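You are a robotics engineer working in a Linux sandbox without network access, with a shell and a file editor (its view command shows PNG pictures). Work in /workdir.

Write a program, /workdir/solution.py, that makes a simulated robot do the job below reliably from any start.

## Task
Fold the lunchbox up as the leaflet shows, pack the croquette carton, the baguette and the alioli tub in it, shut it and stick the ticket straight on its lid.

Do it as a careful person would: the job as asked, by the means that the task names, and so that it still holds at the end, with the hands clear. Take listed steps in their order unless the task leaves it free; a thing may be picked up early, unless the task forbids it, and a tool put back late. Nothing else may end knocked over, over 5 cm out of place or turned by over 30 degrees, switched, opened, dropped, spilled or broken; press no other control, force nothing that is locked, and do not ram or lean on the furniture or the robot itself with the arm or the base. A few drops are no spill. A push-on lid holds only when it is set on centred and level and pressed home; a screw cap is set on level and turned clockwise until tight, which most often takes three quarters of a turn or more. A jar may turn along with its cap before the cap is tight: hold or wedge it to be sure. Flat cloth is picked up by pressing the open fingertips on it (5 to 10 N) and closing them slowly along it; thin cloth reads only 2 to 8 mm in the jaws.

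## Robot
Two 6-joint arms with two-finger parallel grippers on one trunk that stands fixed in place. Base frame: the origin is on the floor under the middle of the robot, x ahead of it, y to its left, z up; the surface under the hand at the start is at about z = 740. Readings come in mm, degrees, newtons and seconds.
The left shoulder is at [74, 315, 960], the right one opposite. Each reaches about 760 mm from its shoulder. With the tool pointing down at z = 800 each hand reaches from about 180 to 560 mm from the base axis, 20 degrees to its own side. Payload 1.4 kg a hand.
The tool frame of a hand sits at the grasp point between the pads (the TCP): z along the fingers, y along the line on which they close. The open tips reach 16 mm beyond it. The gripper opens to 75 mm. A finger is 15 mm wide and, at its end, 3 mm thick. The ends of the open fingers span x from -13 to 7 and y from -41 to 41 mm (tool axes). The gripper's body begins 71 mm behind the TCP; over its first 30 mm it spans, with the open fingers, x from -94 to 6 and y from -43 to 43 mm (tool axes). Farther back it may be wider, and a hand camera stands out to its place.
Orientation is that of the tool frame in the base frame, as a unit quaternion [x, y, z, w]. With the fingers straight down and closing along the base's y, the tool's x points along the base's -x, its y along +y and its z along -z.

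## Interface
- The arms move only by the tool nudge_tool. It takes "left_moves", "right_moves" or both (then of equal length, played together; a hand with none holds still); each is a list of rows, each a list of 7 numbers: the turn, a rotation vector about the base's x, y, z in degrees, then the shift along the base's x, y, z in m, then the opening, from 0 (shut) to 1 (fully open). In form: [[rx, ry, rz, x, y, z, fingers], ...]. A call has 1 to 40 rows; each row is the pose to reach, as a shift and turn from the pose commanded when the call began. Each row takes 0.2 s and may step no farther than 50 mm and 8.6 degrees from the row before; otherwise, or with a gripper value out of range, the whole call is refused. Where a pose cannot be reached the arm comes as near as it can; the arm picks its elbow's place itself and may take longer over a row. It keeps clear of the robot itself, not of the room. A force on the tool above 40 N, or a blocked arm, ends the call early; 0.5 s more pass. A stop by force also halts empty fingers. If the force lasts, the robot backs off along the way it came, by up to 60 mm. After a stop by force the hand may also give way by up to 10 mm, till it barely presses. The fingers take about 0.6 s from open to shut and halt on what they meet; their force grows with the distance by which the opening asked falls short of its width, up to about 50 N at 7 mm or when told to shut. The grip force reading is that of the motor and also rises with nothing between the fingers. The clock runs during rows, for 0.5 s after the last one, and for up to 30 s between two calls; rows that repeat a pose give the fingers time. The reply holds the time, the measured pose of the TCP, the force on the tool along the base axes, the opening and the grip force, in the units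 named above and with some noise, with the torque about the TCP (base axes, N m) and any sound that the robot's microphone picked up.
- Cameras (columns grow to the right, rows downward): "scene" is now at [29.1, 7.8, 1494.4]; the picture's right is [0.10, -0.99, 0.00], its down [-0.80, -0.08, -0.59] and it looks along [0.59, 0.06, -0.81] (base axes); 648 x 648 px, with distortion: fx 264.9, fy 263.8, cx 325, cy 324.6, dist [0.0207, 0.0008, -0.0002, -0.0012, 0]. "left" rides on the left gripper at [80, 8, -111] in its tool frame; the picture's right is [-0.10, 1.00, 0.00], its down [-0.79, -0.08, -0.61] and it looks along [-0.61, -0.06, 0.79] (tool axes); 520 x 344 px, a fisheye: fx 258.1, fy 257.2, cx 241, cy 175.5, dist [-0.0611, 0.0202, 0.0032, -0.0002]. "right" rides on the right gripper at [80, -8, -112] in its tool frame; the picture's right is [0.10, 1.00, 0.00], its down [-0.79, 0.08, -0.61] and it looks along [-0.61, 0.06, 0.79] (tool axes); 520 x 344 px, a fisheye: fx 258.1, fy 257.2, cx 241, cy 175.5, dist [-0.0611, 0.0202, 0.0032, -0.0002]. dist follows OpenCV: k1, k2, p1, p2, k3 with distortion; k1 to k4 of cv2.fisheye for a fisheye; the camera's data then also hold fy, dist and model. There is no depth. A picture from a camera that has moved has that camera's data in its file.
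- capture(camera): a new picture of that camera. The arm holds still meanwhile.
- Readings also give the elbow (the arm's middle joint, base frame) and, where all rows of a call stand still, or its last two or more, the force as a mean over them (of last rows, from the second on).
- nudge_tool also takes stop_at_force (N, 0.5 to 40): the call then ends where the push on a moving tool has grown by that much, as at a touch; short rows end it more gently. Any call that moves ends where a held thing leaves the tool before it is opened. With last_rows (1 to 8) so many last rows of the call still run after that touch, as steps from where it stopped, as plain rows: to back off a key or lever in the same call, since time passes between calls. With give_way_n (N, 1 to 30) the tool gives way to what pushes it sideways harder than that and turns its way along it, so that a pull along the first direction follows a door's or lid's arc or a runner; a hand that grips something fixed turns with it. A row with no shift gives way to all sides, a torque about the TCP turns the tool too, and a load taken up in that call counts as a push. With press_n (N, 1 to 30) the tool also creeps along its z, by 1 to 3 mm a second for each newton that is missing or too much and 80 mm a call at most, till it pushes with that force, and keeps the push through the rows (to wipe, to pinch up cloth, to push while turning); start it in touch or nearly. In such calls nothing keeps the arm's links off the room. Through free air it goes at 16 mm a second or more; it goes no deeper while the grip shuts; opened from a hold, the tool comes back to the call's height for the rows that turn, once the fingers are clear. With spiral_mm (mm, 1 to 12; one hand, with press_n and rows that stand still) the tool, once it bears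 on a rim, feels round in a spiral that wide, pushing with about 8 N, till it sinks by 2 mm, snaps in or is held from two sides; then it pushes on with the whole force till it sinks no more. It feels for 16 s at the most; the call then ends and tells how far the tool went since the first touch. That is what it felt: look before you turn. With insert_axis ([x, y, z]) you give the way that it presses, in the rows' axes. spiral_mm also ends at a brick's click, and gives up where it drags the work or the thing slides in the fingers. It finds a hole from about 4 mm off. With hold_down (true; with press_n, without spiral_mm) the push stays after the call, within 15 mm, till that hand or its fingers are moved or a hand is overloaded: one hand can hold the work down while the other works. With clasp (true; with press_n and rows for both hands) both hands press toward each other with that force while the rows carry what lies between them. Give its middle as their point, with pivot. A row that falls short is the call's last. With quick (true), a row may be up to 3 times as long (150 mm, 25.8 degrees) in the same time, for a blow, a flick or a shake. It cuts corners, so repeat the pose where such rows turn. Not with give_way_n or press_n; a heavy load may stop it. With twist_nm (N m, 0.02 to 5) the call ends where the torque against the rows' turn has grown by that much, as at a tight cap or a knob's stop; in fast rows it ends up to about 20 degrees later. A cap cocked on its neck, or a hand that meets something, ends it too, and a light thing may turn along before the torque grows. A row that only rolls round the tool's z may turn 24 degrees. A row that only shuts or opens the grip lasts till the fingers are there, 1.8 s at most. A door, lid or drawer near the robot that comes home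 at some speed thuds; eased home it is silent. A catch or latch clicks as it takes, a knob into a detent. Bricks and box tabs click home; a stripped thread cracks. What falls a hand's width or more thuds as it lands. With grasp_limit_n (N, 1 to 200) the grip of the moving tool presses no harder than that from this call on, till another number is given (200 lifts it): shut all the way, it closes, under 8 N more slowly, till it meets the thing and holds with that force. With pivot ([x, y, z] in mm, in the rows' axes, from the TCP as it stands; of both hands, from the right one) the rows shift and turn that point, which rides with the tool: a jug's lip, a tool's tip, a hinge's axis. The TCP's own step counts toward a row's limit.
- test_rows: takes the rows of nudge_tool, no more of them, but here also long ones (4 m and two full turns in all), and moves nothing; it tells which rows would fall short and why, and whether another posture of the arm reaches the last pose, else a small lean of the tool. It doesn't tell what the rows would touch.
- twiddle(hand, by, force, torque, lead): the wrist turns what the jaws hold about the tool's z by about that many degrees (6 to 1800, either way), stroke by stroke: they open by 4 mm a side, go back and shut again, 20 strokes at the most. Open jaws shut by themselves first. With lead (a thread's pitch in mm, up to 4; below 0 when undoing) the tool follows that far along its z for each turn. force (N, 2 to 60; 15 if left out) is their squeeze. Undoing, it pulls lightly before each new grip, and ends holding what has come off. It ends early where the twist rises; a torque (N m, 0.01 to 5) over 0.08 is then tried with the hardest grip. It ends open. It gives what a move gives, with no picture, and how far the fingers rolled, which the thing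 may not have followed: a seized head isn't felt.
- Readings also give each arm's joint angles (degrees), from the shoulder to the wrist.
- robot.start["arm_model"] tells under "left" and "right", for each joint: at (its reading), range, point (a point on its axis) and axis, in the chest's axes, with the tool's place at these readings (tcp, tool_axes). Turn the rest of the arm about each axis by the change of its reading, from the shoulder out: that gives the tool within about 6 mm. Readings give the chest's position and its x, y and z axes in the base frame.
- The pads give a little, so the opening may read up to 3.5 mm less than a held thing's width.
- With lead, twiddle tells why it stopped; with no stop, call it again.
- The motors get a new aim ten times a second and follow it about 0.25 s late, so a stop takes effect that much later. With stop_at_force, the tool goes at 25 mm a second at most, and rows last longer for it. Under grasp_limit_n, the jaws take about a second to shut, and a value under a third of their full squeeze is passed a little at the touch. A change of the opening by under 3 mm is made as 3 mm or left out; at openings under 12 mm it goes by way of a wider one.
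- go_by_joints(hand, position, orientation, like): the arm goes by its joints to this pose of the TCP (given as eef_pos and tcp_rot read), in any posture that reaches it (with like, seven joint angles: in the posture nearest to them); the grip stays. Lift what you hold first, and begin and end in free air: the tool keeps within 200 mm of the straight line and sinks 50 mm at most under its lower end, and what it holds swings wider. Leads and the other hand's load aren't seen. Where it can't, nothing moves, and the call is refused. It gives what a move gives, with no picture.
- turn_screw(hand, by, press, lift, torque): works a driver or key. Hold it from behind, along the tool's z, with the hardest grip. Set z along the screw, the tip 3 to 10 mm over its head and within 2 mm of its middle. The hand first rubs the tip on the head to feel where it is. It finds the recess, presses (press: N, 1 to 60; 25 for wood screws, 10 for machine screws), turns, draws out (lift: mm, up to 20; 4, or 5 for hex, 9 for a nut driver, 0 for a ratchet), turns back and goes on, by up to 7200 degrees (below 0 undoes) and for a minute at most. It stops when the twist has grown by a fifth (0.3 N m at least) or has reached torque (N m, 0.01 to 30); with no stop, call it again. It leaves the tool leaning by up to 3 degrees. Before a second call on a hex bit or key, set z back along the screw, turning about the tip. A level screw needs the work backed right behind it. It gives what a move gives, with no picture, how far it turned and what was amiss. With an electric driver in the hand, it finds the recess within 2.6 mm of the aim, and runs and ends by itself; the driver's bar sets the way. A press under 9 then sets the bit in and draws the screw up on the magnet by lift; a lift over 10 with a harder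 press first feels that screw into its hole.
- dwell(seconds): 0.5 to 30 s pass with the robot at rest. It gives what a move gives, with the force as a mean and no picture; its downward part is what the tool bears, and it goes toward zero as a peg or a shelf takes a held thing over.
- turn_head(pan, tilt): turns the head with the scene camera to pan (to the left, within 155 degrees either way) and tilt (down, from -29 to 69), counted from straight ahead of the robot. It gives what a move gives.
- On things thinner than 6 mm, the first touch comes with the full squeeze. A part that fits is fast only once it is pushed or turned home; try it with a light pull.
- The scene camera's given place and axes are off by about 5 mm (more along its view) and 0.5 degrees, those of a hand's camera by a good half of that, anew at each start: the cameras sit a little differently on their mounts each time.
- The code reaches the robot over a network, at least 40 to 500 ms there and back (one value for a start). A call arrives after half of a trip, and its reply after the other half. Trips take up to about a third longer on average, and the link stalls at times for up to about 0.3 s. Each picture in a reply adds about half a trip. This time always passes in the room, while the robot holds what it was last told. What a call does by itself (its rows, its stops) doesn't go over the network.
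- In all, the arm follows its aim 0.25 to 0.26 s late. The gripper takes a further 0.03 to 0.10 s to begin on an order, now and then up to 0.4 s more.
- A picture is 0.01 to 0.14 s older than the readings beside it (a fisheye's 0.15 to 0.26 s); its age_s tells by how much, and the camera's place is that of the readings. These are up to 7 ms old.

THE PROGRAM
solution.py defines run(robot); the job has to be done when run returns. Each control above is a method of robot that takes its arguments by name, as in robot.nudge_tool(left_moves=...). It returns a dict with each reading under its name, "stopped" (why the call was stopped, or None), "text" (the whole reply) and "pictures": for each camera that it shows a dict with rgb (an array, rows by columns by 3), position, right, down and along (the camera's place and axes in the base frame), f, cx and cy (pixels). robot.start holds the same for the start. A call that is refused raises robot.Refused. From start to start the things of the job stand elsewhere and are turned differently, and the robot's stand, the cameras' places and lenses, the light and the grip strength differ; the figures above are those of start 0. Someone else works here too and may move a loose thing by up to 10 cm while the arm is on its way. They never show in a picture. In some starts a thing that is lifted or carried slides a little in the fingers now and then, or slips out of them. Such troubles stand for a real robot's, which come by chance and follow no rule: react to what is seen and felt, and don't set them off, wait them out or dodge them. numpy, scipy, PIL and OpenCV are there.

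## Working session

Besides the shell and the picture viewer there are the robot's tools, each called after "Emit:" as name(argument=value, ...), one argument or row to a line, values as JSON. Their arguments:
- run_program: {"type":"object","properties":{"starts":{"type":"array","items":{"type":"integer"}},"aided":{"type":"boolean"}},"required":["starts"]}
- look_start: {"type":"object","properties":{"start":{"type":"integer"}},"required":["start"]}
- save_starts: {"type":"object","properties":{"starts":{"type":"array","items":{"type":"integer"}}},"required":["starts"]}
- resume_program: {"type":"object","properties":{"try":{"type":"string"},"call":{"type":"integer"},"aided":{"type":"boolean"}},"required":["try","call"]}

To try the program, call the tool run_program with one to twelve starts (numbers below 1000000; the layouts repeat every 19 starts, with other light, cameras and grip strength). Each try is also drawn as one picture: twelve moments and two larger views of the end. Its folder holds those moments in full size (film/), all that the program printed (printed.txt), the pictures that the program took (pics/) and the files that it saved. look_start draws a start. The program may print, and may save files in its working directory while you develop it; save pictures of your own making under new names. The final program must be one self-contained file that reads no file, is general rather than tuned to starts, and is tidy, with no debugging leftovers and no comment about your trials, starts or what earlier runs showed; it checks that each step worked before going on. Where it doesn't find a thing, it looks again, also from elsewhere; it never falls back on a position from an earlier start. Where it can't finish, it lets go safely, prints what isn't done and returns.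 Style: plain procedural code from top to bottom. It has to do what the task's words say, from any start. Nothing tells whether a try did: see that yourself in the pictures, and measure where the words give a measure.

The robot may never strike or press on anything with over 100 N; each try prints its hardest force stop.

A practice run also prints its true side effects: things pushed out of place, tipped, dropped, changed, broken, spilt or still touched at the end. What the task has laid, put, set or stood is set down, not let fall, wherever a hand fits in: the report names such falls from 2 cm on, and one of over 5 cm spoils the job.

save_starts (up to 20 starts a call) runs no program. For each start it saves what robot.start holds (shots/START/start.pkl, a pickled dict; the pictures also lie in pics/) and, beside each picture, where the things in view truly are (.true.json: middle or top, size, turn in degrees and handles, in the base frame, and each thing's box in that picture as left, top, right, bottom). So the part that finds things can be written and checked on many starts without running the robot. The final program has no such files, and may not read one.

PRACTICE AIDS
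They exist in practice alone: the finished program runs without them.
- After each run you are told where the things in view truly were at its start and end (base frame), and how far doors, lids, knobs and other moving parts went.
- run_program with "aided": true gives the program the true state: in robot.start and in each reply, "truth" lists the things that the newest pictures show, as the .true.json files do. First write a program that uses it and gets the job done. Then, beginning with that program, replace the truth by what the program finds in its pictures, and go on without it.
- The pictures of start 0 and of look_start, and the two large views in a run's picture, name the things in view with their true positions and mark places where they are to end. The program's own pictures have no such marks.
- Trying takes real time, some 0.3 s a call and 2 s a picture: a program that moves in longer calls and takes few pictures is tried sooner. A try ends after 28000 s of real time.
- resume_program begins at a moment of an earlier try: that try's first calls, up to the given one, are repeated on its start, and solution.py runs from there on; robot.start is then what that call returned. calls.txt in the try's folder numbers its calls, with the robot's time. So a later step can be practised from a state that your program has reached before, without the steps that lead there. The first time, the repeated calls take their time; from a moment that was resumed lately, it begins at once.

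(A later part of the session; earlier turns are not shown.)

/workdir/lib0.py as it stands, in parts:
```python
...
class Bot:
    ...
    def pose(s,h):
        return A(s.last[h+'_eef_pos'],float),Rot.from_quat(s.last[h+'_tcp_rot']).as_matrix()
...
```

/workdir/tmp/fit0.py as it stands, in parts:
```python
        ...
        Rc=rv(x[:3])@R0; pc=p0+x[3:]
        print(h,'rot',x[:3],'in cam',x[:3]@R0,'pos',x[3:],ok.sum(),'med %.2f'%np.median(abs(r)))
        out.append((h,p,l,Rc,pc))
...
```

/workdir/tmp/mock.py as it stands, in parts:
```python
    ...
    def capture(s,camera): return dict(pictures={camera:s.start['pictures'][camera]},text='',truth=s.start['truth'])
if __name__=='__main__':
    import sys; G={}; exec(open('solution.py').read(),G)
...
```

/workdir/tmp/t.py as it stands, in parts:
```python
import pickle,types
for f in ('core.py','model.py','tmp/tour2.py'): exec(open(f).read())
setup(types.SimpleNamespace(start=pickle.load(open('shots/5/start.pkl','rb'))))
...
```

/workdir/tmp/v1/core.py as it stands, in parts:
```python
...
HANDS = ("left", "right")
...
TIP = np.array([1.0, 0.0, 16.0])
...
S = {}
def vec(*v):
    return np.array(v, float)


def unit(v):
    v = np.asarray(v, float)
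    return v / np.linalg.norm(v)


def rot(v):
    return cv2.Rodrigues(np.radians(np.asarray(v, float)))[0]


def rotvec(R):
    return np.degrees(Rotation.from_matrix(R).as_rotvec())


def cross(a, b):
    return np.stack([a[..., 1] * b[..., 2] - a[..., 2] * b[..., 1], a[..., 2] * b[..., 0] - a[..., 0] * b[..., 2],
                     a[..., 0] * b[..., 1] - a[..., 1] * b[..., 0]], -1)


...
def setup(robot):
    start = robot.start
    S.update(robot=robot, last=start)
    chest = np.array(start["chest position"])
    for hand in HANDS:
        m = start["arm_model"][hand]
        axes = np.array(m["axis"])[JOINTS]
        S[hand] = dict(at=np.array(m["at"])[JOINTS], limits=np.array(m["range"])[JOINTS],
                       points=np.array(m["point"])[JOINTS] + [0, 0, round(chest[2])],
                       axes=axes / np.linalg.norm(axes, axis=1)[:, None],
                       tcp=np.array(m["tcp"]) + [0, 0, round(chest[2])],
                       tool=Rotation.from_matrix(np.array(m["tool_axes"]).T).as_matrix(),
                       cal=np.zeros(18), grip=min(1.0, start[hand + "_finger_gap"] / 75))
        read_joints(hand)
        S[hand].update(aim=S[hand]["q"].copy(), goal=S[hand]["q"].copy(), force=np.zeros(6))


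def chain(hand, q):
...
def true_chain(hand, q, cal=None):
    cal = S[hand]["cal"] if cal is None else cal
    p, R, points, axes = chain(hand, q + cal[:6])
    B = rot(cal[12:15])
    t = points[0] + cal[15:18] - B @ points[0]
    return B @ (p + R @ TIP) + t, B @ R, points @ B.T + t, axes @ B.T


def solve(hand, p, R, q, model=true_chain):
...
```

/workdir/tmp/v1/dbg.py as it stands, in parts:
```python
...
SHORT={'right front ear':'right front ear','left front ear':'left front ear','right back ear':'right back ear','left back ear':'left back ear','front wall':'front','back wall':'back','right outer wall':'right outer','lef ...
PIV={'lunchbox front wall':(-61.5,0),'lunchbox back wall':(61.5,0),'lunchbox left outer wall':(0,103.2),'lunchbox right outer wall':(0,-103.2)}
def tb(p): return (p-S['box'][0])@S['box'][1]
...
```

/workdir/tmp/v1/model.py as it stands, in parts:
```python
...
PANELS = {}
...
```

View /workdir/tmp/a.png

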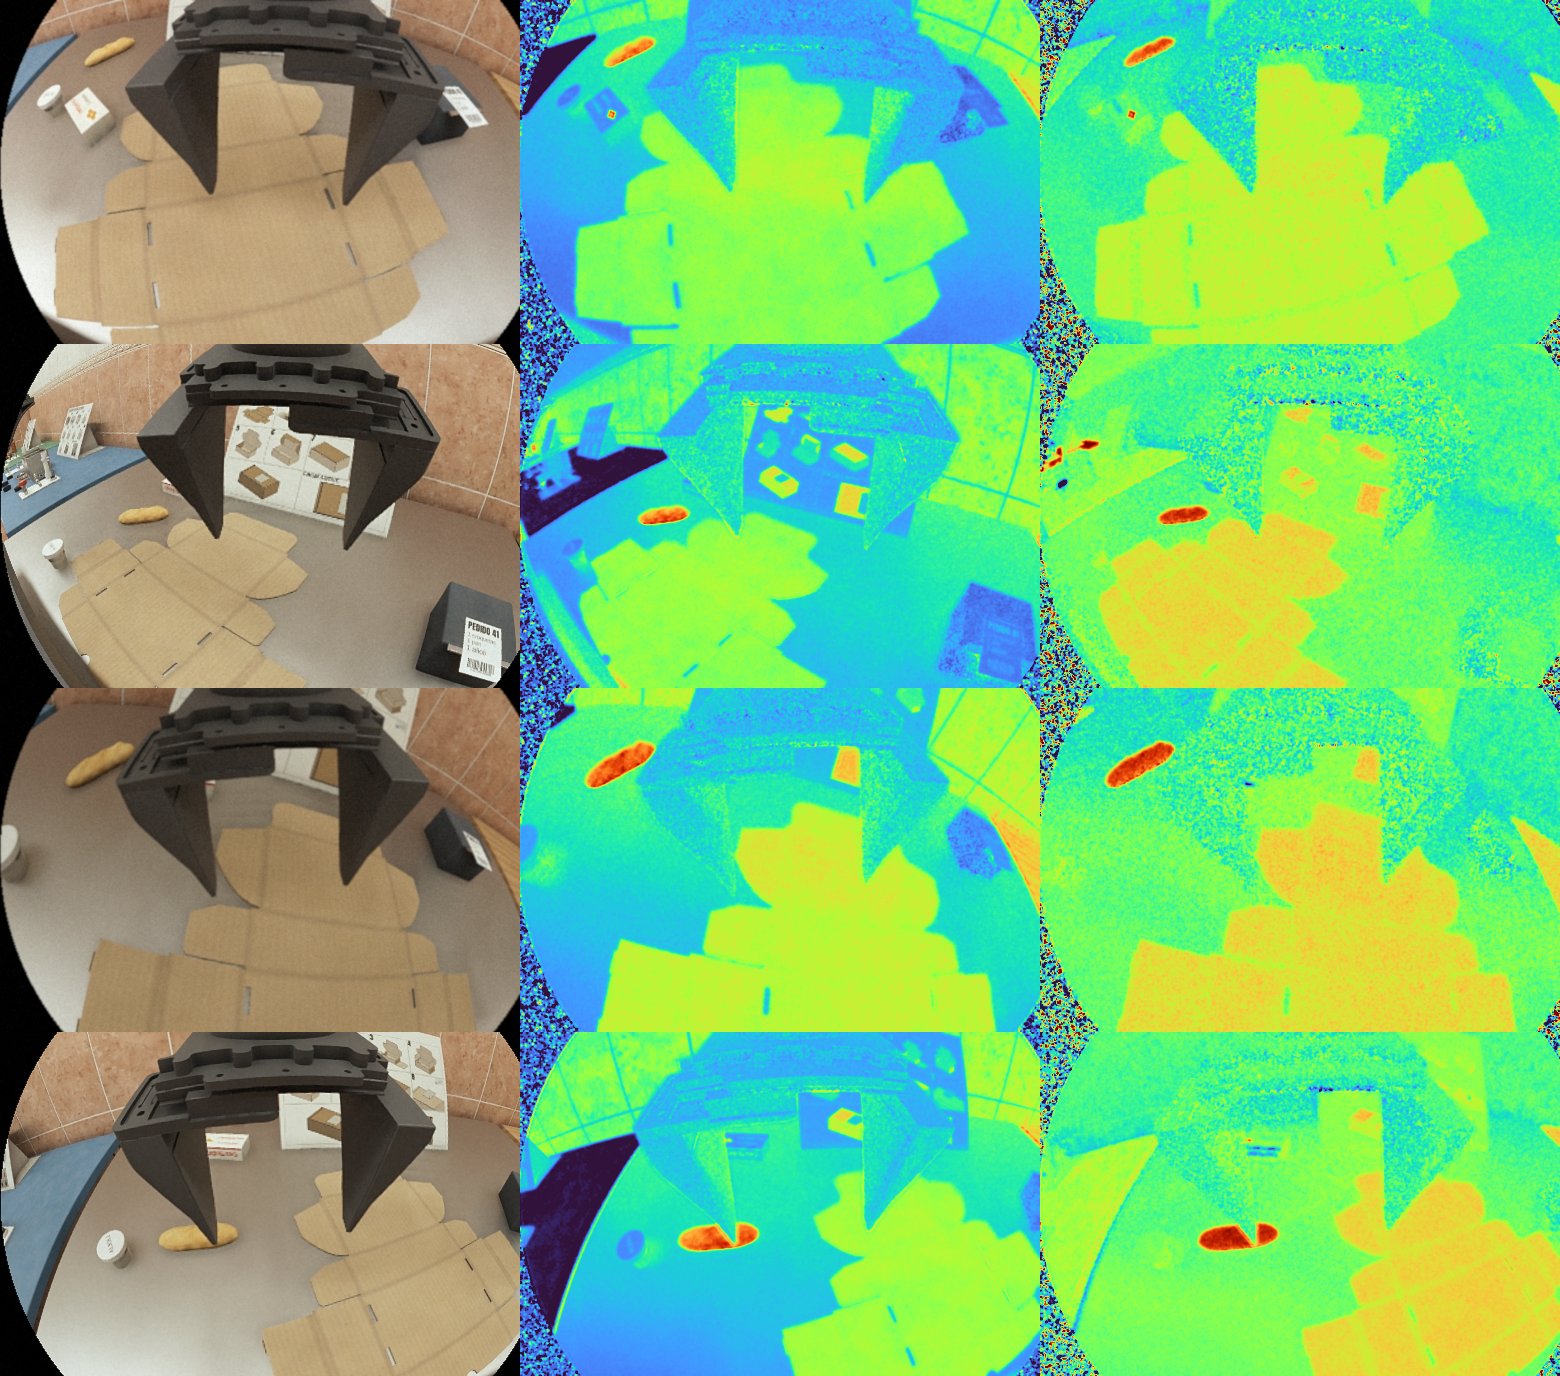

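```bash
cd /workdir && cat > tmp/c1.py <<'E'
import pickle,types,sys,time
for f in ('core.py','model.py'): exec(open('tmp/v1/'+f).read())
np.set_printoptions(precision=1,suppress=True,linewidth=200)
A=np.array
def pixels(c,X):
    k=c['dist']
    if c['model']=='fisheye':
        r=np.hypot(X[:,0],X[:,1])+1e-9; t=np.arctan2(r,X[:,2]); t2=t*t
        s=t*(1+t2*(k[0]+t2*(k[1]+t2*(k[2]+t2*k[3]))))/r
        x,y=X[:,0]*s,X[:,1]*s
    else:
        a,b=X[:,0]/X[:,2],X[:,1]/X[:,2]; r2=a*a+b*b; s=1+r2*(k[0]+r2*(k[1]+r2*k[4]))
        x=a*s+2*k[2]*a*b+k[3]*(r2+2*a*a); y=b*s+k[2]*(r2+2*b*b)+2*k[3]*a*b
    return np.c_[c['f']*x+c['cx'],c['fy']*y+c['cy']]
def flat_outline(step=5):
    sc=4; m=np.zeros((520*sc,520*sc),np.uint8)
    for P in PANELS.values(): cv2.fillPoly(m,[((P['outline'][:,:2]+[180,260])*sc*16).astype(np.int32)],1,8,4)
    m=cv2.morphologyEx(m,cv2.MORPH_CLOSE,np.ones((25,25)))
    pts=[];nrm=[];ids=[]
    for nm,P in PANELS.items():
        for j,(a,b) in enumerate(zip(P['outline'],np.roll(P['outline'],-1,0))):
            L=np.linalg.norm(b-a)
            if L<8: continue
            t=(b-a)/L; n=A([t[1],-t[0],0]); k=max(1,int(L/step))
            for s in (np.arange(k)+.5)/k:
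                p=a+(b-a)*s
                ins=lambda d:m[int((p[1]+d*n[1]+260)*sc),int((p[0]+d*n[0]+180)*sc)]
                if ins(2) and not ins(-2) and not ins(-6): pts.append(p);nrm.append(-n);ids.append((nm,j))
                elif ins(-2) and not ins(2) and not ins(6): pts.append(p);nrm.append(n);ids.append((nm,j))
    return A(pts),A(nrm),ids
OP,ON,IDS=flat_outline()
def feats(c):
    im=cv2.GaussianBlur(c['rgb'].astype(np.float32),(0,0),0.7)+3
    c['ch']=np.log(im[...,1]/im[...,2])-0.3*np.log(im[...,0]/im[...,1])
    dark=cv2.morphologyEx((im.max(2)<88).astype(np.uint8),cv2.MORPH_OPEN,np.ones((4,4)))
    c['dark']=cv2.dilate(dark,np.ones((7,7)))
def match(c,Rc,pc,rng):
    # camera in box frame
    P=OP.copy(); P[:,2]=np.where(((pc-P)*ON).sum(1)>0,0,3)
    pr=lambda P:pixels(c,(P-pc)@Rc)
    uv=pr(P); t=pr(P+np.cross(ON,[0,0,1]))-uv; t/=np.linalg.norm(t,axis=1)[:,None]
    n=np.c_[t[:,1],-t[:,0]]; sc=((pr(P+ON)-uv)*n).sum(1); n*=np.sign(sc)[:,None]
    s=np.arange(-rng-3,rng+3.1,0.5); X=uv[:,None]+s[None,:,None]*n[:,None]
    v=sum(map_coordinates(c['ch'],[X[...,1]+k*t[:,1:],X[...,0]+k*t[:,:1]],order=1,cval=0) for k in(-1,0,1))/3; d=map_coordinates(c['dark'],[X[...,1],X[...,0]],order=0,cval=1)
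    g=(v[:,:-6]-v[:,6:])*(1-np.maximum(d[:,:-6],d[:,6:]))*(v[:,:-6]<0.48)*(v[:,:-6]>0.2); sm=s[3:-3]
    k=np.argmax(np.minimum(g,0.12+0.2*g)*np.exp(-0.5*(sm/(rng*1.2))**2),1); i=np.arange(len(k)); k=np.clip(k,3,len(sm)-4)
    w=np.clip(A([g[i,k+j] for j in range(-3,4)])-0.6*g[i,k],0,9)+1e-9
    off=sm[k]+0.5*(w*np.arange(-3,4)[:,None]).sum(0)/w.sum(0)
    ok=(g[i,k]>0.05)&(d[:,len(s)//2]==0)&(((P-pc)@Rc)[:,2]>0)
    return dict(P=P[ok],U=(uv+n*off[:,None])[ok],n=n[ok],ok=ok,sc=abs(sc[ok]))
def resid(c,m,Rc,pc): return ((pixels(c,(m['P']-pc)@Rc)-m['U'])*m['n']).sum(1)
def gn(f,x,sig,scale,its=2,extra=None):
    for _ in range(its):
        r=f(x); J=A([(f(x+0.01*e)-r)/0.01 for e in np.eye(len(x))]).T; w=0.15/(scale**2+r**2)
        H=J.T@(J*w[:,None])+np.diag(1/sig**2); b=J.T@(w*r)+x/sig**2
        if extra:
            r2=extra(x); J=A([(extra(x+0.01*e)-r2)/0.01 for e in np.eye(len(x))]).T; H+=J.T@J; b+=J.T@r2
        x=x-np.linalg.solve(H,b)
    return x,r,H
def load(n):
    D,arms,st=pickle.load(open(f'data/tour{n}.pkl','rb')); S.update(arms)
    T={}
    for d in D:
        if 'pic' in d:
            d['pic']['rgb']=cv2.imdecode(d['pic']['rgb'],1); feats(d['pic']); T.update({t['name']:t for t in d['read']['truth']})
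            c=d['pic']; c['R']=Rotation.from_matrix(np.c_[c['right'],c['down'],c['along']]).as_matrix()
    for h in HANDS:
        M=[(lambda p,R:(R.T@d['pic']['R'],R.T@(d['pic']['position']-p)))(*chain(h,d['q'][h])[:2]) for d in D if d['cam']==h and d['tag']=='tour']
        S[h]['mount']=(Rotation.from_matrix([m[0] for m in M]).mean().as_matrix(),np.mean([m[1] for m in M],0)); S[h]['msd']=(np.std([rotvec(m[0]@M[0][0].T) for m in M],0),np.std([m[1] for m in M],0))
    PIV={'lunchbox front wall':(-61.5,0),'lunchbox back wall':(61.5,0),'lunchbox left outer wall':(0,103.2),'lunchbox right outer wall':(0,-103.2),'lunchbox lid':(124.5,0),'lunchbox tuck flap':(244.5,0),'lunchbox left inner wall':(0,173.1),'lunchbox right inner wall':(0,-173.1),'lunchbox left wall top':(0,166.3),'lunchbox right wall top':(0,-166.3)}
    P=A([PIV[k] for k in PIV if k in T],float); Q=A([T[k]['pivot'][:2] for k in PIV if k in T],float)
    x=least_squares(lambda x:(P@rot([0,0,x[2]])[:2,:2].T+x[:2]-Q).ravel(),[350,0,0]).x
    return D,T,(vec(x[0],x[1],740),rot([0,0,x[2]]))
def cam_pose(h,q,cal):
    p,R=true_chain(h,q,cal)[:2]; MR,Mp=S[h]['mount']
    return R@rot(cal[6:9])@MR,p+R@(Mp-TIP+cal[9:12])
if __name__=='__main__':
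  OUT={}
  for n in (0,1,5,6):
    D,T,(bp,bR)=load(n); inbox=lambda R,p:(bR.T@R,bR.T@(p-bp))
    for h in HANDS:
        V=[d for d in D if d['cam']==h and d['tag']=='tour']; x=np.zeros(18); sig=A([3]*6+[.4]*3+[3]*3+[1,1,.1]+[10]*3); t0=time.time()
        for rng in (40,30,20,12,6,3,3):
            M=[match(d['pic'],*inbox(*cam_pose(h,d['q'][h],x)),rng) for d in V]
            x,r,H=gn(lambda x:np.concatenate([resid(d['pic'],m,*inbox(*cam_pose(h,d['q'][h],x))) for d,m in zip(V,M)]),x,sig,max(0.7,rng/6))
        print(n,h,x.round(1),'n',len(r),'med %.2f'%np.median(abs(r)),'%.1fs'%(time.time()-t0),'msd',S[h]['msd'][0].round(2).tolist(),S[h]['msd'][1])
        for d in [d for d in D if d['cam']==h and 'pic' in d]:
            R0,p0=inbox(*cam_pose(h,d['q'][h],x)); tip=bR.T@(true_chain(h,d['q'][h],x)[0]-bp); y=np.zeros(6); pose=lambda y:(rot(y[:3])@R0,tip+y[3:]+rot(y[:3])@(p0-tip))
            for rng in (8,4,3):
                m=match(d['pic'],*pose(y),rng); y,r,H=gn(lambda y:resid(d['pic'],m,*pose(y)),y,A([3.]*3+[10]*3),0.5)
            d['m']=m; d['y']=y; d['H']=H; d['res']=r; d['pose']=pose(y); d['tip']=tip
            if n==1 and h=='right': print('   ',d['tag'][0],d['q'][h].round().astype(int),y,'sd',np.sqrt(np.diag(np.linalg.inv(H)))[3:],len(r),'%.2f'%np.median(abs(r)),'z %.1f'%(tip[2]+y[5]))
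        print('    touch',[(d['swing'],round(true_chain(h,d['q'][h],x)[0][2]-743,1)) for d in D if d['cam']==h and d['tag']=='touch'].__repr__().replace('np.float64',''))
        print('    rms',np.sqrt(np.mean([d['y']**2 for d in V],0)),'pressed z',A([d['tip'][2]+d['y'][5]-3 for d in D if d['cam']==h and d['tag']=='pressed']))
        S[h]['cal']=x
    for d in D:
        if 'pic' in d: d['pic']={k:v for k,v in d['pic'].items() if k not in('rgb','ch','dark')}
    OUT[n]=(D,{h:dict(S[h]) for h in HANDS},(bp,bR))
  pickle.dump(OUT,open('data/c1.pkl','wb'))
E
python3 tmp/c1.py 2>&1 | tail -60
```

```text
0 left [-0.   1.   0.   1.  -0.2  1.4 -0.2  0.1 -0.   0.3  0.  -6.8 -0.2 -0.4  0.   7.2  3.7  0.2] n 3495 med 0.49 2.4s msd [0.04, 0.04, 0.04] [0.1 0.2 0.2]
    touch [(0, (-2.2)), (0, (-3.1)), (0, (-3.0)), (0, (-3.5)), (25, (-1.4)), (25, (-2.4)), (0, (-2.9)), (0, (-3.5)), (0, (-2.7)), (0, (-3.1)), (25, (-0.8)), (25, (-1.4))]
    rms [0.3 0.2 0.3 1.6 1.3 1.2] pressed z [-2.4 -2.3 -0.5 -1.8 -1.7  0.9]
0 right [-0.2  1.1  0.4  4.4 -0.   2.5 -0.1 -0.   0.1  0.2 -1.3 -2.5  0.6 -0.9 -0.  21.4 -2.5 -2.3] n 3543 med 0.67 2.6s msd [0.05, 0.05, 0.04] [0.2 0.1 0.1]
    touch [(0, (-2.4)), (0, (-3.6)), (0, (-2.6)), (0, (-3.8)), (25, (-2.1)), (25, (-3.5)), (0, (-2.5)), (0, (-3.8)), (0, (-2.7)), (0, (-3.9)), (25, (-2.1)), (25, (-2.7))]
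    rms [0.4 0.3 0.3 2.3 2.2 1.4] pressed z [-2.  -1.7 -0.9 -2.8 -2.   0.1]
1 left [ 0.   0.8  0.4 -1.9  0.   2.2 -0.2 -0.1 -0.1  1.   1.7 -4.7  0.1 -0.5 -0.  -3.4  1.1  3.1] n 3518 med 0.45 2.2s msd [0.06, 0.06, 0.06] [0.2 0.2 0.2]
    touch [(0, (-2.1)), (0, (-2.6)), (0, (-2.8)), (0, (-3.3)), (25, (-0.5)), (25, (-1.0)), (0, (-2.2)), (0, (-2.9)), (0, (-2.1)), (0, (-2.6)), (25, (-0.0)), (25, (-0.9))]
    rms [0.3 0.3 0.3 1.5 1.6 1.5] pressed z [-2.7 -2.1 -0.4 -2.2 -1.5  0.9]
1 right [-0.2  0.9  0.9 -2.3 -0.1  1.4 -0.2 -0.1  0.   2.9 -0.1 -6.9 -0.2 -0.9 -0.  -2.9 -0.1  3.7] n 3666 med 0.48 2.2s msd [0.06, 0.03, 0.05] [0.2 0.1 0.2]
    t [34 17 92 67 92 33] [-0.4 -0.2 -0.  -1.1  1.8  1.7] sd [0.8 1.5 1.2] 230 0.39 z 191.3
    t [47 40 76 64 90 46] [-0.2 -0.2  0.  -0.4  0.3 -0.2] sd [0.6 1.1 0.4] 186 0.46 z 106.1
    t [ 46  40  77  53 100  45] [ 0.5  0.1  0.3  0.4 -2.  -0.9] sd [0.4 1.  0.4] 195 0.38 z 97.9
    t [21 44 74 54 72 23] [-0.  -0.  -0.2  2.  -0.6 -1.8] sd [0.5 0.7 1.1] 173 0.26 z 99.8
    t [ 26  22 105  50 100  25] [-0.2 -0.  -0.4  0.1  1.5 -0.4] sd [0.6 0.6 1.6] 159 0.37 z 106.9
    t [ 50   3 130  18 120  41] [-0.2  0.  -0.5  0.3  1.6 -0.2] sd [1.1 1.3 1.2] 171 0.35 z 131.0
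    t [ 59  41  69  59 125  52] [ 0.3  0.1  0.1  1.9 -2.8 -0.4] sd [0.7 1.7 0.7] 178 0.32 z 141.8
    t [ 42  29  90  59 105  81] [-0.3 -0.  -0.3  0.5  1.9 -0.7] sd [0.5 1.2 0.4] 197 0.37 z 116.7
    t [ 49  31  94  55  90 -40] [-0.3 -0.2 -0.1 -1.   0.6  1.2] sd [0.5 0.5 0.5] 165 0.29 z 99.2
    t [ 58   6 136   2  99 -41] [-0.1  0.  -0.3 -0.7 -1.   0.3] sd [1.1 1.1 1.1] 136 0.32 z 107.9
    t [ 21  12 114  33  49 -60] [-0.2  0.  -0.   0.1  0.1  0.7] sd [2.5 1.5 0.7] 186 0.27 z 152.5
    t [ 51   7 140 -35  96 -66] [ 0.2  0.6  0.1  3.5 -0.8  0. ] sd [2.6 2.2 0.8] 139 0.27 z 195.7
    t [ 71  29 116   7 143 -34] [-0.4  0.3 -0.   1.3 -0.5  0.8] sd [1.7 1.2 1.3] 122 0.29 z 120.6
    t [ 35  34  85  65  56 -50] [ 0.2 -0.3  0.2  0.3 -1.8  0.9] sd [0.9 1.2 0.9] 135 0.33 z 128.3
    t [ 30   5 117  34  83 -14] [-0.3  0.1  0.3 -1.3  1.8  1.4] sd [0.8 0.6 0.8] 225 0.34 z 153.2
    t [ 11   4 133  -1  95 -75] [ 0.2 -0.1  0.2  0.7  1.4 -1.4] sd [0.9 0.6 1.1] 193 0.25 z 165.4
    t [-15  16  99  61  61 -83] [-0.1 -0.2  0.4 -0.   0.2 -0.1] sd [1.  0.9 1.4] 260 0.27 z 170.5
    t [  9  12 120  -4  80 -81] [ 0.4  0.1 -0.   0.  -0.3 -2.1] sd [1.1 1.1 1.2] 157 0.23 z 195.4
    t [  7  -6 126  52  84 -43] [-0.4 -0.4  0.3 -1.2 -0.7  2.2] sd [0.7 0.6 1.2] 235 0.30 z 153.1
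    t [ 24  -6 116  50  91   4] [-0.2 -0.1 -0.1 -1.6  0.1  2.1] sd [0.8 0.8 1.2] 243 0.31 z 201.1
    p [45 52 81 47 90 44] [ 0.7 -0.7  0.4  0.7  0.  -0.4] sd [0.5 0.9 0.4] 130 0.41 z 0.2
    p [31 50 86 45 90 32] [-0.2 -0.1 -0.3  0.2  2.6  1.1] sd [0.3 0.4 0.5] 129 0.40 z 1.5
    p [ 44  46  94  22 106  41] [ 0.4 -0.5  0.2  2.8  1.5  1.2] sd [0.5 1.  0.3] 102 0.39 z 2.9
    p [48 65 54 60 91 47] [ 0.4  0.   0.3  1.2 -0.8  1.3] sd [0.4 0.9 0.3] 119 0.51 z 1.3
    p [ 49  47  91  43  90 -40] [-0.1 -0.5 -0.3  0.7  0.7  1.2] sd [0.4 0.4 0.3] 91 0.32 z 1.9
    p [ 45  39 107  16  73 -42] [ 0.5 -0.3 -0.1 -0.8  0.8  2.2] sd [2.2 1.6 0.6] 86 0.25 z 4.4
    touch [(0, (-1.6)), (0, (-2.4)), (0, (-2.1)), (0, (-2.6)), (25, (-0.3)), (25, (-1.2)), (0, (-2.3)), (0, (-2.9)), (0, (-1.8)), (0, (-2.3)), (25, (-0.4)), (25, (-0.8))]
    rms [0.3 0.2 0.2 1.3 1.3 1.2] pressed z [-2.8 -1.5 -0.1 -1.7 -1.1  1.4]
5 left [ 0.3  0.6  0.2 -0.   0.5  3.6  0.3 -0.2 -0.1 -0.9  1.2 -4.9  0.3 -0.3 -0.   2.8  1.9  2.9] n 4199 med 0.58 2.3s msd [0.04, 0.05, 0.05] [0.1 0.2 0.2]
    touch [(0, (-2.1)), (0, (-2.9)), (0, (-2.6)), (0, (-3.4)), (25, (-0.9)), (25, (-2.0)), (0, (-2.5)), (0, (-3.5)), (0, (-2.3)), (0, (-2.7)), (25, (-0.4)), (25, (-1.2))]
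    rms [0.4 0.3 0.3 1.7 1.8 1.4] pressed z [-2.9 -2.1 -1.  -2.5 -2.6 -0.5]
5 right [ 0.1  0.6  0.5  3.   1.1 -0.7 -0.4  0.2  0.1  0.3 -2.9 -5.3 -0.7 -0.2  0.  15.9  4.5  1.7] n 4069 med 0.58 2.6s msd [0.08, 0.05, 0.03] [0.2 0.1 0.1]
    touch [(0, (-3.4)), (0, (-4.6)), (0, (-3.4)), (0, (-4.7)), (25, (-3.1)), (25, (-4.6)), (0, (-3.6)), (0, (-4.5)), (25, (-2.6)), (25, (-4.0))]
    rms [0.3 0.4 0.3 1.6 1.7 1.1] pressed z [-2.3 -2.2 -0.9 -1.8  0. ]
6 left [ 0.7  1.2  0.1  0.1  2.4  3.5  0.2 -0.2 -0.1 -4.3  1.7 -3.4  0.2 -0.6 -0.   5.  -0.9  4. ] n 3550 med 0.51 2.5s msd [0.06, 0.06, 0.05] [0.1 0.2 0.2]
    touch [(0, (-2.7)), (0, (-3.8)), (25, (-1.7)), (25, (-3.2)), (0, (-2.9)), (0, (-3.5)), (25, (-1.3)), (25, (-2.7))]
    rms [0.2 0.3 0.2 1.6 1.  1.5] pressed z [-2.1 -0.8 -1.6 -0.3]
6 right [-0.3  0.8  0.8  1.3 -1.6  2.7 -0.2  0.   0.1  4.8 -1.7 -6.1 -0.  -0.8 -0.  12.  -4.6  1. ] n 3654 med 0.50 2.6s msd [0.07, 0.05, 0.05] [0.2 0.2 0.2]
    touch [(0, (-1.5)), (0, (-2.0)), (0, (-2.6)), (0, (-3.5)), (25, (-0.7)), (25, (-1.7)), (0, (-1.5)), (0, (-2.3)), (0, (-1.9)), (0, (-2.5)), (25, (0.7)), (25, (0.0))]
    rms [0.4 0.2 0.4 1.5 1.9 1.2] pressed z [-2.2 -1.6 -1.  -2.1 -1.4  0.7]
```

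```bash
cd /workdir && cat > tmp/c2.py <<'E'
exec(open('tmp/c1.py').read().split("if __name__")[0])
np.set_printoptions(precision=2,suppress=True,linewidth=200)
OUT=pickle.load(open('data/c1.pkl','rb'))
# symmetric edge ids
key=lambda i:(IDS[i][0].replace('left ','').replace('right ',''),round(ON[i,0],2),round(abs(ON[i,1]),2))
KEYS=sorted({key(i) for i in range(len(OP))}); KI=A([KEYS.index(key(i)) for i in range(len(OP))])
def grav(h,q):
    p,R,pts,ax=chain(h,q); out=[]
    for c,last in ((pts[5]+R[:,2]*70+R[:,0]*12,6),(pts[4],4),(pts[3],3),(pts[2],2)):
        t=(cross(ax,c-pts)@vec(0,0,-9.81))/1000; t[last:]=0; out.append(t)
    return A(out)
rows=[]
for n,(D,arms,(bp,bR)) in OUT.items():
    S.update(arms); inbox=lambda R,p:(bR.T@R,bR.T@(p-bp))
    for h in HANDS:
        prev=None; x0=S[h]['cal']
        for d in D:
            if d['cam']!=h or d['tag']!='tour': continue
            q=d['q'][h]; f=lambda x:resid(d['pic'],d['m'],*inbox(*cam_pose(h,q,x))); r=f(x0)
            J=A([(f(x0+.01*e)-r)/.01 for e in np.eye(18)]).T
            # geometric errors: twist at each joint
            Rc,pc=cam_pose(h,q,x0); _,_,pts,ax=true_chain(h,q,x0); G=[]
            for j in range(1,6):
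                e1=unit(np.cross(ax[j],ax[j-1]) if abs(ax[j]@ax[j-1])<.9 else pts[j]-pts[j-1]); e2=np.cross(ax[j],e1)
                for e in (e1,e2):
                    Q=rot(.01*e); G.append((resid(d['pic'],d['m'],*inbox(Q@Rc,pts[j]+Q@(pc-pts[j])))-r)/.01)
                for e in (e1,e2): G.append((resid(d['pic'],d['m'],*inbox(Rc,pc+.01*e))-r)/.01)
            rows.append(dict(arm=(n,h),r=r-J@x0,J=J,G=A(G).T,q=q,g=grav(h,q),dq=np.zeros(6) if prev is None else np.tanh((q-prev)/1),E=np.eye(len(KEYS))[KI[d['m']['ok']]]*d['m']['sc'][:,None],own=d['res'],H=d['H'],d=d)); prev=q
ARMS=sorted({r['arm'] for r in rows})
SIG=A([3]*6+[.4]*3+[3]*3+[1,1,.1]+[10]*3)
def fit(tag,shared,own=None,osig=None,show=True):
    no=18+(0 if own is None else own(rows[0]).shape[1]); ns=shared(rows[0]).shape[1]; N=ns+no*len(ARMS); x=np.zeros(N)
    sig=np.r_[[10]*ns,np.tile(np.r_[SIG,[] if own is None else np.broadcast_to(osig,no-18)],len(ARMS))]
    L=[(np.r_[np.arange(ns),ns+no*ARMS.index(r['arm'])+np.arange(no)],np.c_[shared(r),r['J'],own(r) if own else np.zeros((len(r['r']),0))],r) for r in rows]
    for it in range(10):
        H=np.diag(1/sig**2); b=x/sig**2; R=[]
        for ix,J,r in L:
            e=r['r']+J@x[ix]; w=0.15/(0.5**2+(e if it else r['own'])**2); H[np.ix_(ix,ix)]+=J.T@(J*w[:,None]); b[ix]+=J.T@(w*e); R.append(e)
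        x-=np.linalg.solve(H,b)
    R=np.concatenate(R); print(tag,'med %.3f'%np.median(abs(R)),x[len(KEYS):ns] if show else '')
    return x[:ns],x[ns:].reshape(len(ARMS),-1)
if __name__=='__main__':
  print('own pose med %.3f'%np.median(abs(np.concatenate([r['own'] for r in rows]))))
  one=lambda r:np.ones((len(r['r']),1)); E=lambda r:np.c_[r['E'],one(r)]
  Jq=lambda r:r['J'][:,:6]; tq=lambda r:r['g'][0]+.4*r['g'][1]+r['g'][2]+r['g'][3]
  fit('none',one)
  s,x=fit('edges',E)
  fit('flex',lambda r:np.c_[E(r),Jq(r)*tq(r)])
  fit('dir',lambda r:np.c_[E(r),Jq(r)*r['dq']])
  fit('gsign',lambda r:np.c_[E(r),Jq(r)*np.tanh(tq(r)/.05)])
  s,x=fit('all',lambda r:np.c_[E(r),Jq(r)*tq(r),Jq(r)*r['dq'],Jq(r)*np.tanh(tq(r)/.05)])
  F=lambda r:np.c_[E(r),Jq(r)*tq(r)]
  fit('flex+geom',F,lambda r:r['G'],A([.3,.3,1.5,1.5]*5))
  fit('flex+sin1',F,lambda r:np.c_[Jq(r)*np.sin(np.radians(r['q'])),Jq(r)*np.cos(np.radians(r['q']))],.5)
  fit('flex+owndir',F,lambda r:Jq(r)*r['dq'],.3)
  print(x); print(*[(k,round(float(v),1)) for k,v in zip([(a,float(b),float(c)) for a,b,c in KEYS],s)])
E
python3 tmp/c2.py 2>&1 | tail -40
```

```text
own pose med 0.338
none med 0.531 []
edges med 0.435 [-0.55]
flex med 0.404 [-0.2   0.    0.07  0.02  0.29  0.51  2.58]
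dir med 0.391 [-0.57 -0.08 -0.01  0.01 -0.01 -0.11 -0.04]
gsign med 0.411 [-0.45  0.    0.82  0.34  0.15  0.05  0.25]
all med 0.350 [-0.27  0.    0.05  0.01  0.27  0.26  3.26 -0.07 -0.    0.01  0.01 -0.1  -0.05  0.   -0.06  0.3   0.15  0.02 -0.16]
flex+geom med 0.363 [-0.21  0.    0.07  0.02  0.33  0.46  1.65]
flex+sin1 med 0.366 [-0.19  0.    0.12 -0.07  0.48  0.16  3.6 ]
flex+owndir med 0.359 [-0.28  0.    0.05  0.02  0.28  0.33  2.26]
[[-0.14  0.02 -0.73  1.7  -0.2   1.38 -0.3   0.15 -0.01 -0.85 -0.44 -3.9  -0.17 -0.72  0.    2.13  0.78 -5.2 ]
 [-0.16 -0.02  0.36  4.46 -0.08  2.51  0.02  0.01  0.07 -0.96 -0.66  1.49  0.71 -1.07 -0.   19.71 -3.14 -5.53]
 [ 0.   -0.14  0.1  -1.6   0.01  2.15 -0.19 -0.08 -0.1  -0.39  1.57 -1.62 -0.08 -0.83 -0.   -7.53  1.1  -1.58]
 [-0.3   0.01  0.43 -1.96 -0.04  1.46 -0.06 -0.08 -0.02  1.96  1.01 -3.92 -0.1  -1.26 -0.   -7.78  2.07 -0.74]
 [ 0.35 -0.13 -0.27  0.33  0.52  3.68  0.14 -0.12 -0.09 -2.33  0.45 -2.1   0.08 -0.57 -0.    0.17  1.35 -2.03]
 [ 0.2  -0.33  0.23  3.19  1.19 -0.61 -0.19  0.18  0.07 -0.78 -2.   -2.39 -0.48 -0.49  0.   13.38  5.34 -3.39]
 [ 0.61  0.45 -0.24  0.41  2.36  3.52  0.07 -0.18 -0.12 -5.25  1.24 -0.71 -0.04 -1.11 -0.    0.01 -3.74 -1.85]
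 [-0.37  0.14  0.13  1.77 -1.61  2.77 -0.03 -0.    0.07  4.   -0.79 -2.82  0.05 -1.09 -0.    7.4  -5.12 -3.2 ]]
(('back ear', -0.0, 1.0), -0.2) (('back ear', 0.86, 0.51), -4.9) (('back ear', 1.0, 0.06), -4.8) (('front', -1.0, 0.0), 1.5) (('front', -0.93, 0.37), 1.4) (('front', -0.4, 0.92), -0.2) (('front ear', -1.0, 0.06), 0.3) (('front ear', -0.86, 0.51), -0.7) (('front ear', -0.0, 1.0), -1.0) (('inner', -1.0, 0.04), 1.4) (('inner', -0.0, 1.0), -1.3) (('inner', 1.0, 0.04), -4.0) (('lid', -0.0, 1.0), 0.2) (('lid', 1.0, 0.0), -4.2) (('outer', -1.0, 0.0), 1.7) (('outer', -0.0, 1.0), -0.4) (('outer', 1.0, 0.0), -3.9) (('tuck', -0.0, 1.0), 1.3) (('tuck', 0.26, 0.97), -0.6) (('tuck', 0.71, 0.71), -3.2) (('tuck', 0.97, 0.26), -4.4) (('tuck', 1.0, 0.0), -4.5) (('wing', -0.96, 0.29), 4.2) (('wing', -0.81, 0.58), 3.9) (('wing', -0.63, 0.78), 3.2) (('wing', -0.5, 0.87), 3.0) (('wing', -0.0, 1.0), 0.6) (('wing', 0.95, 0.32), -4.3)
```

```bash
cd /workdir && cat > tmp/c3.py <<'E'
exec(open('tmp/c2.py').read().split("\nif __name__")[0].replace("sig=np.r_[[10]*ns,","sig=np.r_[[.25]*len(KEYS),[10]*(ns-len(KEYS)),"))
SIG=A([.6]*3+[3]*3+[.2]*3+[2.5]*3+[.4,.4,.1]+[10,5,4])
one=lambda r:np.ones((len(r['r']),1)); near=lambda r:(r['d']['m']['P'][:,2:]<1)*1.
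E=lambda r:np.c_[r['E'],near(r),1-near(r)]
Jq=lambda r:r['J'][:,:6]; tq=lambda r:r['g'][0]+.4*r['g'][1]+r['g'][2]+r['g'][3]
fit('edges',E)
for r in rows:
    h=r['arm'][1]; S.update(OUT[r['arm'][0]][1]); p,R,pts,ax=chain(h,r['q'])
    r['lev']=lambda a,b,R=R,pts=pts,ax=ax:-cross(ax,pts[5]+R[:,2]*a+R[:,0]*b-pts)[:,2]/100
for a,b in ((70,12),(40,12),(100,12),(70,30),(70,60),(145,44)):
  fit(f'flex {a} {b}',lambda r:np.c_[E(r),Jq(r)*r['lev'](a,b)])
s,x=fit('flex+dir',lambda r:np.c_[E(r),Jq(r)*r['lev'](70,30),Jq(r)*r['dq']])
print(x); print(*[(k,round(float(v),1)) for k,v in zip([(a,float(b),float(c)) for a,b,c in KEYS],s)])
s,x=fit('flex+dir+mean',lambda r:np.c_[E(r),Jq(r)*r['lev'](70,30),Jq(r)*r['dq'],r['J'][:,[1,2,11,13,17]]])
print(x); print(*[(k,round(float(v),1)) for k,v in zip([(a,float(b),float(c)) for a,b,c in KEYS],s)])
print(S['left']['tcp']-S['left']['points'][5])
E
python3 tmp/c3.py 2>&1 | tail -40
```

```text
edges med 0.448 [-0.1 -0.4]
flex 70 12 med 0.425 [-0.22 -0.41  0.    0.1   0.    0.22  0.45  2.68]
flex 40 12 med 0.424 [-0.22 -0.41  0.    0.1   0.01  0.28  0.61  2.67]
flex 100 12 med 0.424 [-0.21 -0.4   0.    0.09 -0.    0.18  0.35  2.69]
flex 70 30 med 0.426 [-0.21 -0.39  0.    0.1  -0.01  0.22  0.4   1.12]
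flex 70 60 med 0.430 [-0.2  -0.36  0.    0.09 -0.03  0.19  0.29  0.62]
flex 145 44 med 0.426 [-0.2  -0.38  0.    0.08 -0.03  0.15  0.24  0.76]
flex+dir med 0.386 [-0.24 -0.35  0.    0.06 -0.01  0.23  0.17  0.99 -0.06  0.01  0.02  0.01 -0.11 -0.04]
[[-0.15  0.54 -0.53  1.72 -0.22  1.3  -0.29  0.16 -0.   -0.13 -0.23 -4.48 -0.15 -0.56  0.    4.62  2.97 -2.77]
 [-0.21  0.56  0.46  4.52 -0.08  2.46  0.04  0.02  0.02 -0.37 -0.88  0.52  0.66 -0.93 -0.01 21.42 -3.34 -3.37]
 [-0.05  0.42  0.08 -1.39 -0.    2.13 -0.21 -0.05 -0.03  0.29  1.69 -2.23 -0.02 -0.7   0.   -5.53  1.58  0.46]
 [-0.33  0.58  0.48 -1.83 -0.06  1.36 -0.05 -0.06 -0.01  2.58  0.9  -4.66 -0.15 -1.1  -0.01 -5.47  0.38  1.5 ]
 [ 0.29  0.4  -0.25  0.5   0.49  3.66  0.11 -0.08 -0.02 -1.64  0.49 -2.76  0.13 -0.43 -0.01  1.76  2.42  0.1 ]
 [ 0.16  0.35  0.19  3.37  1.17 -0.64 -0.16  0.23  0.03 -0.13 -2.   -3.44 -0.5  -0.4   0.   15.13  3.73 -1.3 ]
 [ 0.57  1.01 -0.11  0.45  2.34  3.52  0.07 -0.16 -0.04 -4.57  1.46 -1.18  0.1  -0.91 -0.02  2.52 -1.54  1.62]
 [-0.43  0.55  0.27  1.92 -1.63  2.72 -0.03  0.01  0.02  4.75 -1.13 -3.48  0.   -0.94 -0.01  9.6  -4.79 -1.53]]
(('back ear', -0.0, 1.0), 0.6) (('back ear', 0.86, 0.51), -1.1) (('back ear', 1.0, 0.06), -0.9) (('front', -1.0, 0.0), -0.5) (('front', -0.93, 0.37), -0.2) (('front', -0.4, 0.92), -0.3) (('front ear', -1.0, 0.06), -1.2) (('front ear', -0.86, 0.51), -1.1) (('front ear', -0.0, 1.0), 0.0) (('inner', -1.0, 0.04), -1.0) (('inner', -0.0, 1.0), 0.1) (('inner', 1.0, 0.04), -0.5) (('lid', -0.0, 1.0), 0.1) (('lid', 1.0, 0.0), 0.0) (('outer', -1.0, 0.0), -0.6) (('outer', -0.0, 1.0), 0.2) (('outer', 1.0, 0.0), -0.3) (('tuck', -0.0, 1.0), 1.2) (('tuck', 0.26, 0.97), 0.4) (('tuck', 0.71, 0.71), 0.1) (('tuck', 0.97, 0.26), 0.0) (('tuck', 1.0, 0.0), 0.1) (('wing', -0.96,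 0.29), 0.2) (('wing', -0.81, 0.58), 0.8) (('wing', -0.63, 0.78), 1.0) (('wing', -0.5, 0.87), 1.3) (('wing', -0.0, 1.0), 1.0) (('wing', 0.95, 0.32), -0.1)
flex+dir+mean med 0.384 [-0.2  -0.3   0.    0.03  0.02  0.21  0.16  1.02 -0.07  0.01  0.02  0.01 -0.11 -0.04  0.86 -0.13 -2.83 -0.83 -0.58]
[[-0.16 -0.02 -0.59  1.7  -0.22  1.31 -0.3   0.18 -0.   -0.17 -0.36 -1.78 -0.19  0.18  0.    4.09  3.27 -2.02]
 [-0.22  0.02  0.36  4.53 -0.07  2.45  0.04  0.04  0.02 -0.44 -0.84  3.13  0.72 -0.19 -0.01 20.87 -3.66 -2.88]
 [-0.06 -0.12  0.02 -1.4  -0.    2.13 -0.22 -0.03 -0.03  0.24  1.62  0.42 -0.07  0.04  0.   -6.04  1.9   1.17]
 [-0.33  0.05  0.39 -1.83 -0.06  1.36 -0.04 -0.04 -0.01  2.51  0.99 -2.02 -0.08 -0.36 -0.01 -5.98 -0.02  2.09]
 [ 0.28 -0.17 -0.33  0.51  0.49  3.65  0.11 -0.07 -0.02 -1.64  0.48 -0.03  0.09  0.32 -0.01  1.25  2.69  0.73]
 [ 0.16 -0.19  0.1   3.38  1.17 -0.65 -0.16  0.25  0.03 -0.16 -1.98 -0.74 -0.45  0.34  0.   14.62  3.38 -0.69]
 [ 0.57  0.44 -0.17  0.44  2.34  3.52  0.07 -0.15 -0.04 -4.57  1.44  1.58  0.05 -0.15 -0.02  2.1  -1.16  2.35]
 [-0.43 -0.01  0.21  1.91 -1.63  2.71 -0.02  0.03  0.02  4.72 -1.09 -0.75  0.04 -0.19 -0.01  9.09 -5.   -0.83]]
(('back ear', -0.0, 1.0), 0.6) (('back ear', 0.86, 0.51), -1.1) (('back ear', 1.0, 0.06), -1.0) (('front', -1.0, 0.0), -0.5) (('front', -0.93, 0.37), -0.2) (('front', -0.4, 0.92), -0.3) (('front ear', -1.0, 0.06), -1.2) (('front ear', -0.86, 0.51), -1.1) (('front ear', -0.0, 1.0), 0.0) (('inner', -1.0, 0.04), -1.0) (('inner', -0.0, 1.0), 0.1) (('inner', 1.0, 0.04), -0.6) (('lid', -0.0, 1.0), 0.1) (('lid', 1.0, 0.0), 0.0) (('outer', -1.0, 0.0), -0.6) (('outer', -0.0, 1.0), 0.2) (('outer', 1.0, 0.0), -0.3) (('tuck', -0.0, 1.0), 1.2) (('tuck', 0.26, 0.97), 0.4) (('tuck', 0.71, 0.71), 0.1) (('tuck', 0.97, 0.26), 0.0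) (('tuck', 1.0, 0.0), 0.1) (('wing', -0.96, 0.29), 0.2) (('wing', -0.81, 0.58), 0.8) (('wing', -0.63, 0.78), 1.0) (('wing', -0.5, 0.87), 1.3) (('wing', -0.0, 1.0), 1.0) (('wing', 0.95, 0.32), -0.1)
[ -43.7    1.7 -131.2]
```

```bash
cd /workdir && cat runs/*/printed.txt | grep '>>' | sed -e 's/^ *>> [0-9.]* //' -e 's/[0-9][0-9.]*/N/g' | sort | uniq -c | sort -rn | cut -c1-330 | head -20
```

```text
     18 stops so far: N, the hardest at N N
     16 right hand out of reach, approached as far as the arm can: row N (row N: the arm would meet the robot's body; short by N mm and N degrees)
      6 stopped in row N (right hand): the held thing left the tool; the commanded pose is now the measured one
      3 stopped in row N (right hand): the force on the tool passed its limit at N N (the readings are from after the stop); the commanded pose is now the measured one
      3 stopped in row N (right hand): the force on the tool changed by as much as was asked; the commanded pose now lies on the row's line, as far along as the tool got
      3 heard: click, click
      1 stopped in row N (left hand): the held thing left the tool; the commanded pose is now the measured one
      1 stopped in row N (left hand): the force on the tool passed its limit at N N (the readings are from after the stop); the commanded pose is now the measured one
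      1 right hand out of reach, approached as far as the arm can: row N (row N: the arm would meet the other arm; short by N mm and N degrees)
      1 left hand out of reach, approached as far as the arm can: row N (row N: the arm would meet the other arm; short by N mm and N degrees)
```

```bash
cd /workdir && cat > tmp/t.py <<'E'
exec(open('tmp/c1.py').read().split("if __name__")[0])
OUT=pickle.load(open('data/c1.pkl','rb'))
rows=[]
for n in (0,1,6):
    D,T,(bp,bR)=load(n); r=[]
    for i in (0,17,19,20):
        d=D[i]; c=d['pic']
        R,p=(c['R'],c['position']) if d['cam']=='scene' else cam_pose('left',d['q']['left'],OUT[n][1]['left']['cal'])
        X,Y=np.meshgrid(np.arange(820,160,-1.5),np.arange(640,0,-1.5),indexing='ij'); P=np.c_[X.ravel(),Y.ravel(),X.ravel()*0+775]
        uv=pixels(c,(P-p)@R).astype(np.float32); r.append(cv2.remap(c['rgb'],uv[:,0].reshape(X.shape),uv[:,1].reshape(X.shape),cv2.INTER_LINEAR))
    rows.append(np.hstack(r))
cv2.imwrite('tmp/a.png',np.vstack(rows)[...,::-1])
E
python3 tmp/t.py
```

```text
(no output)
```

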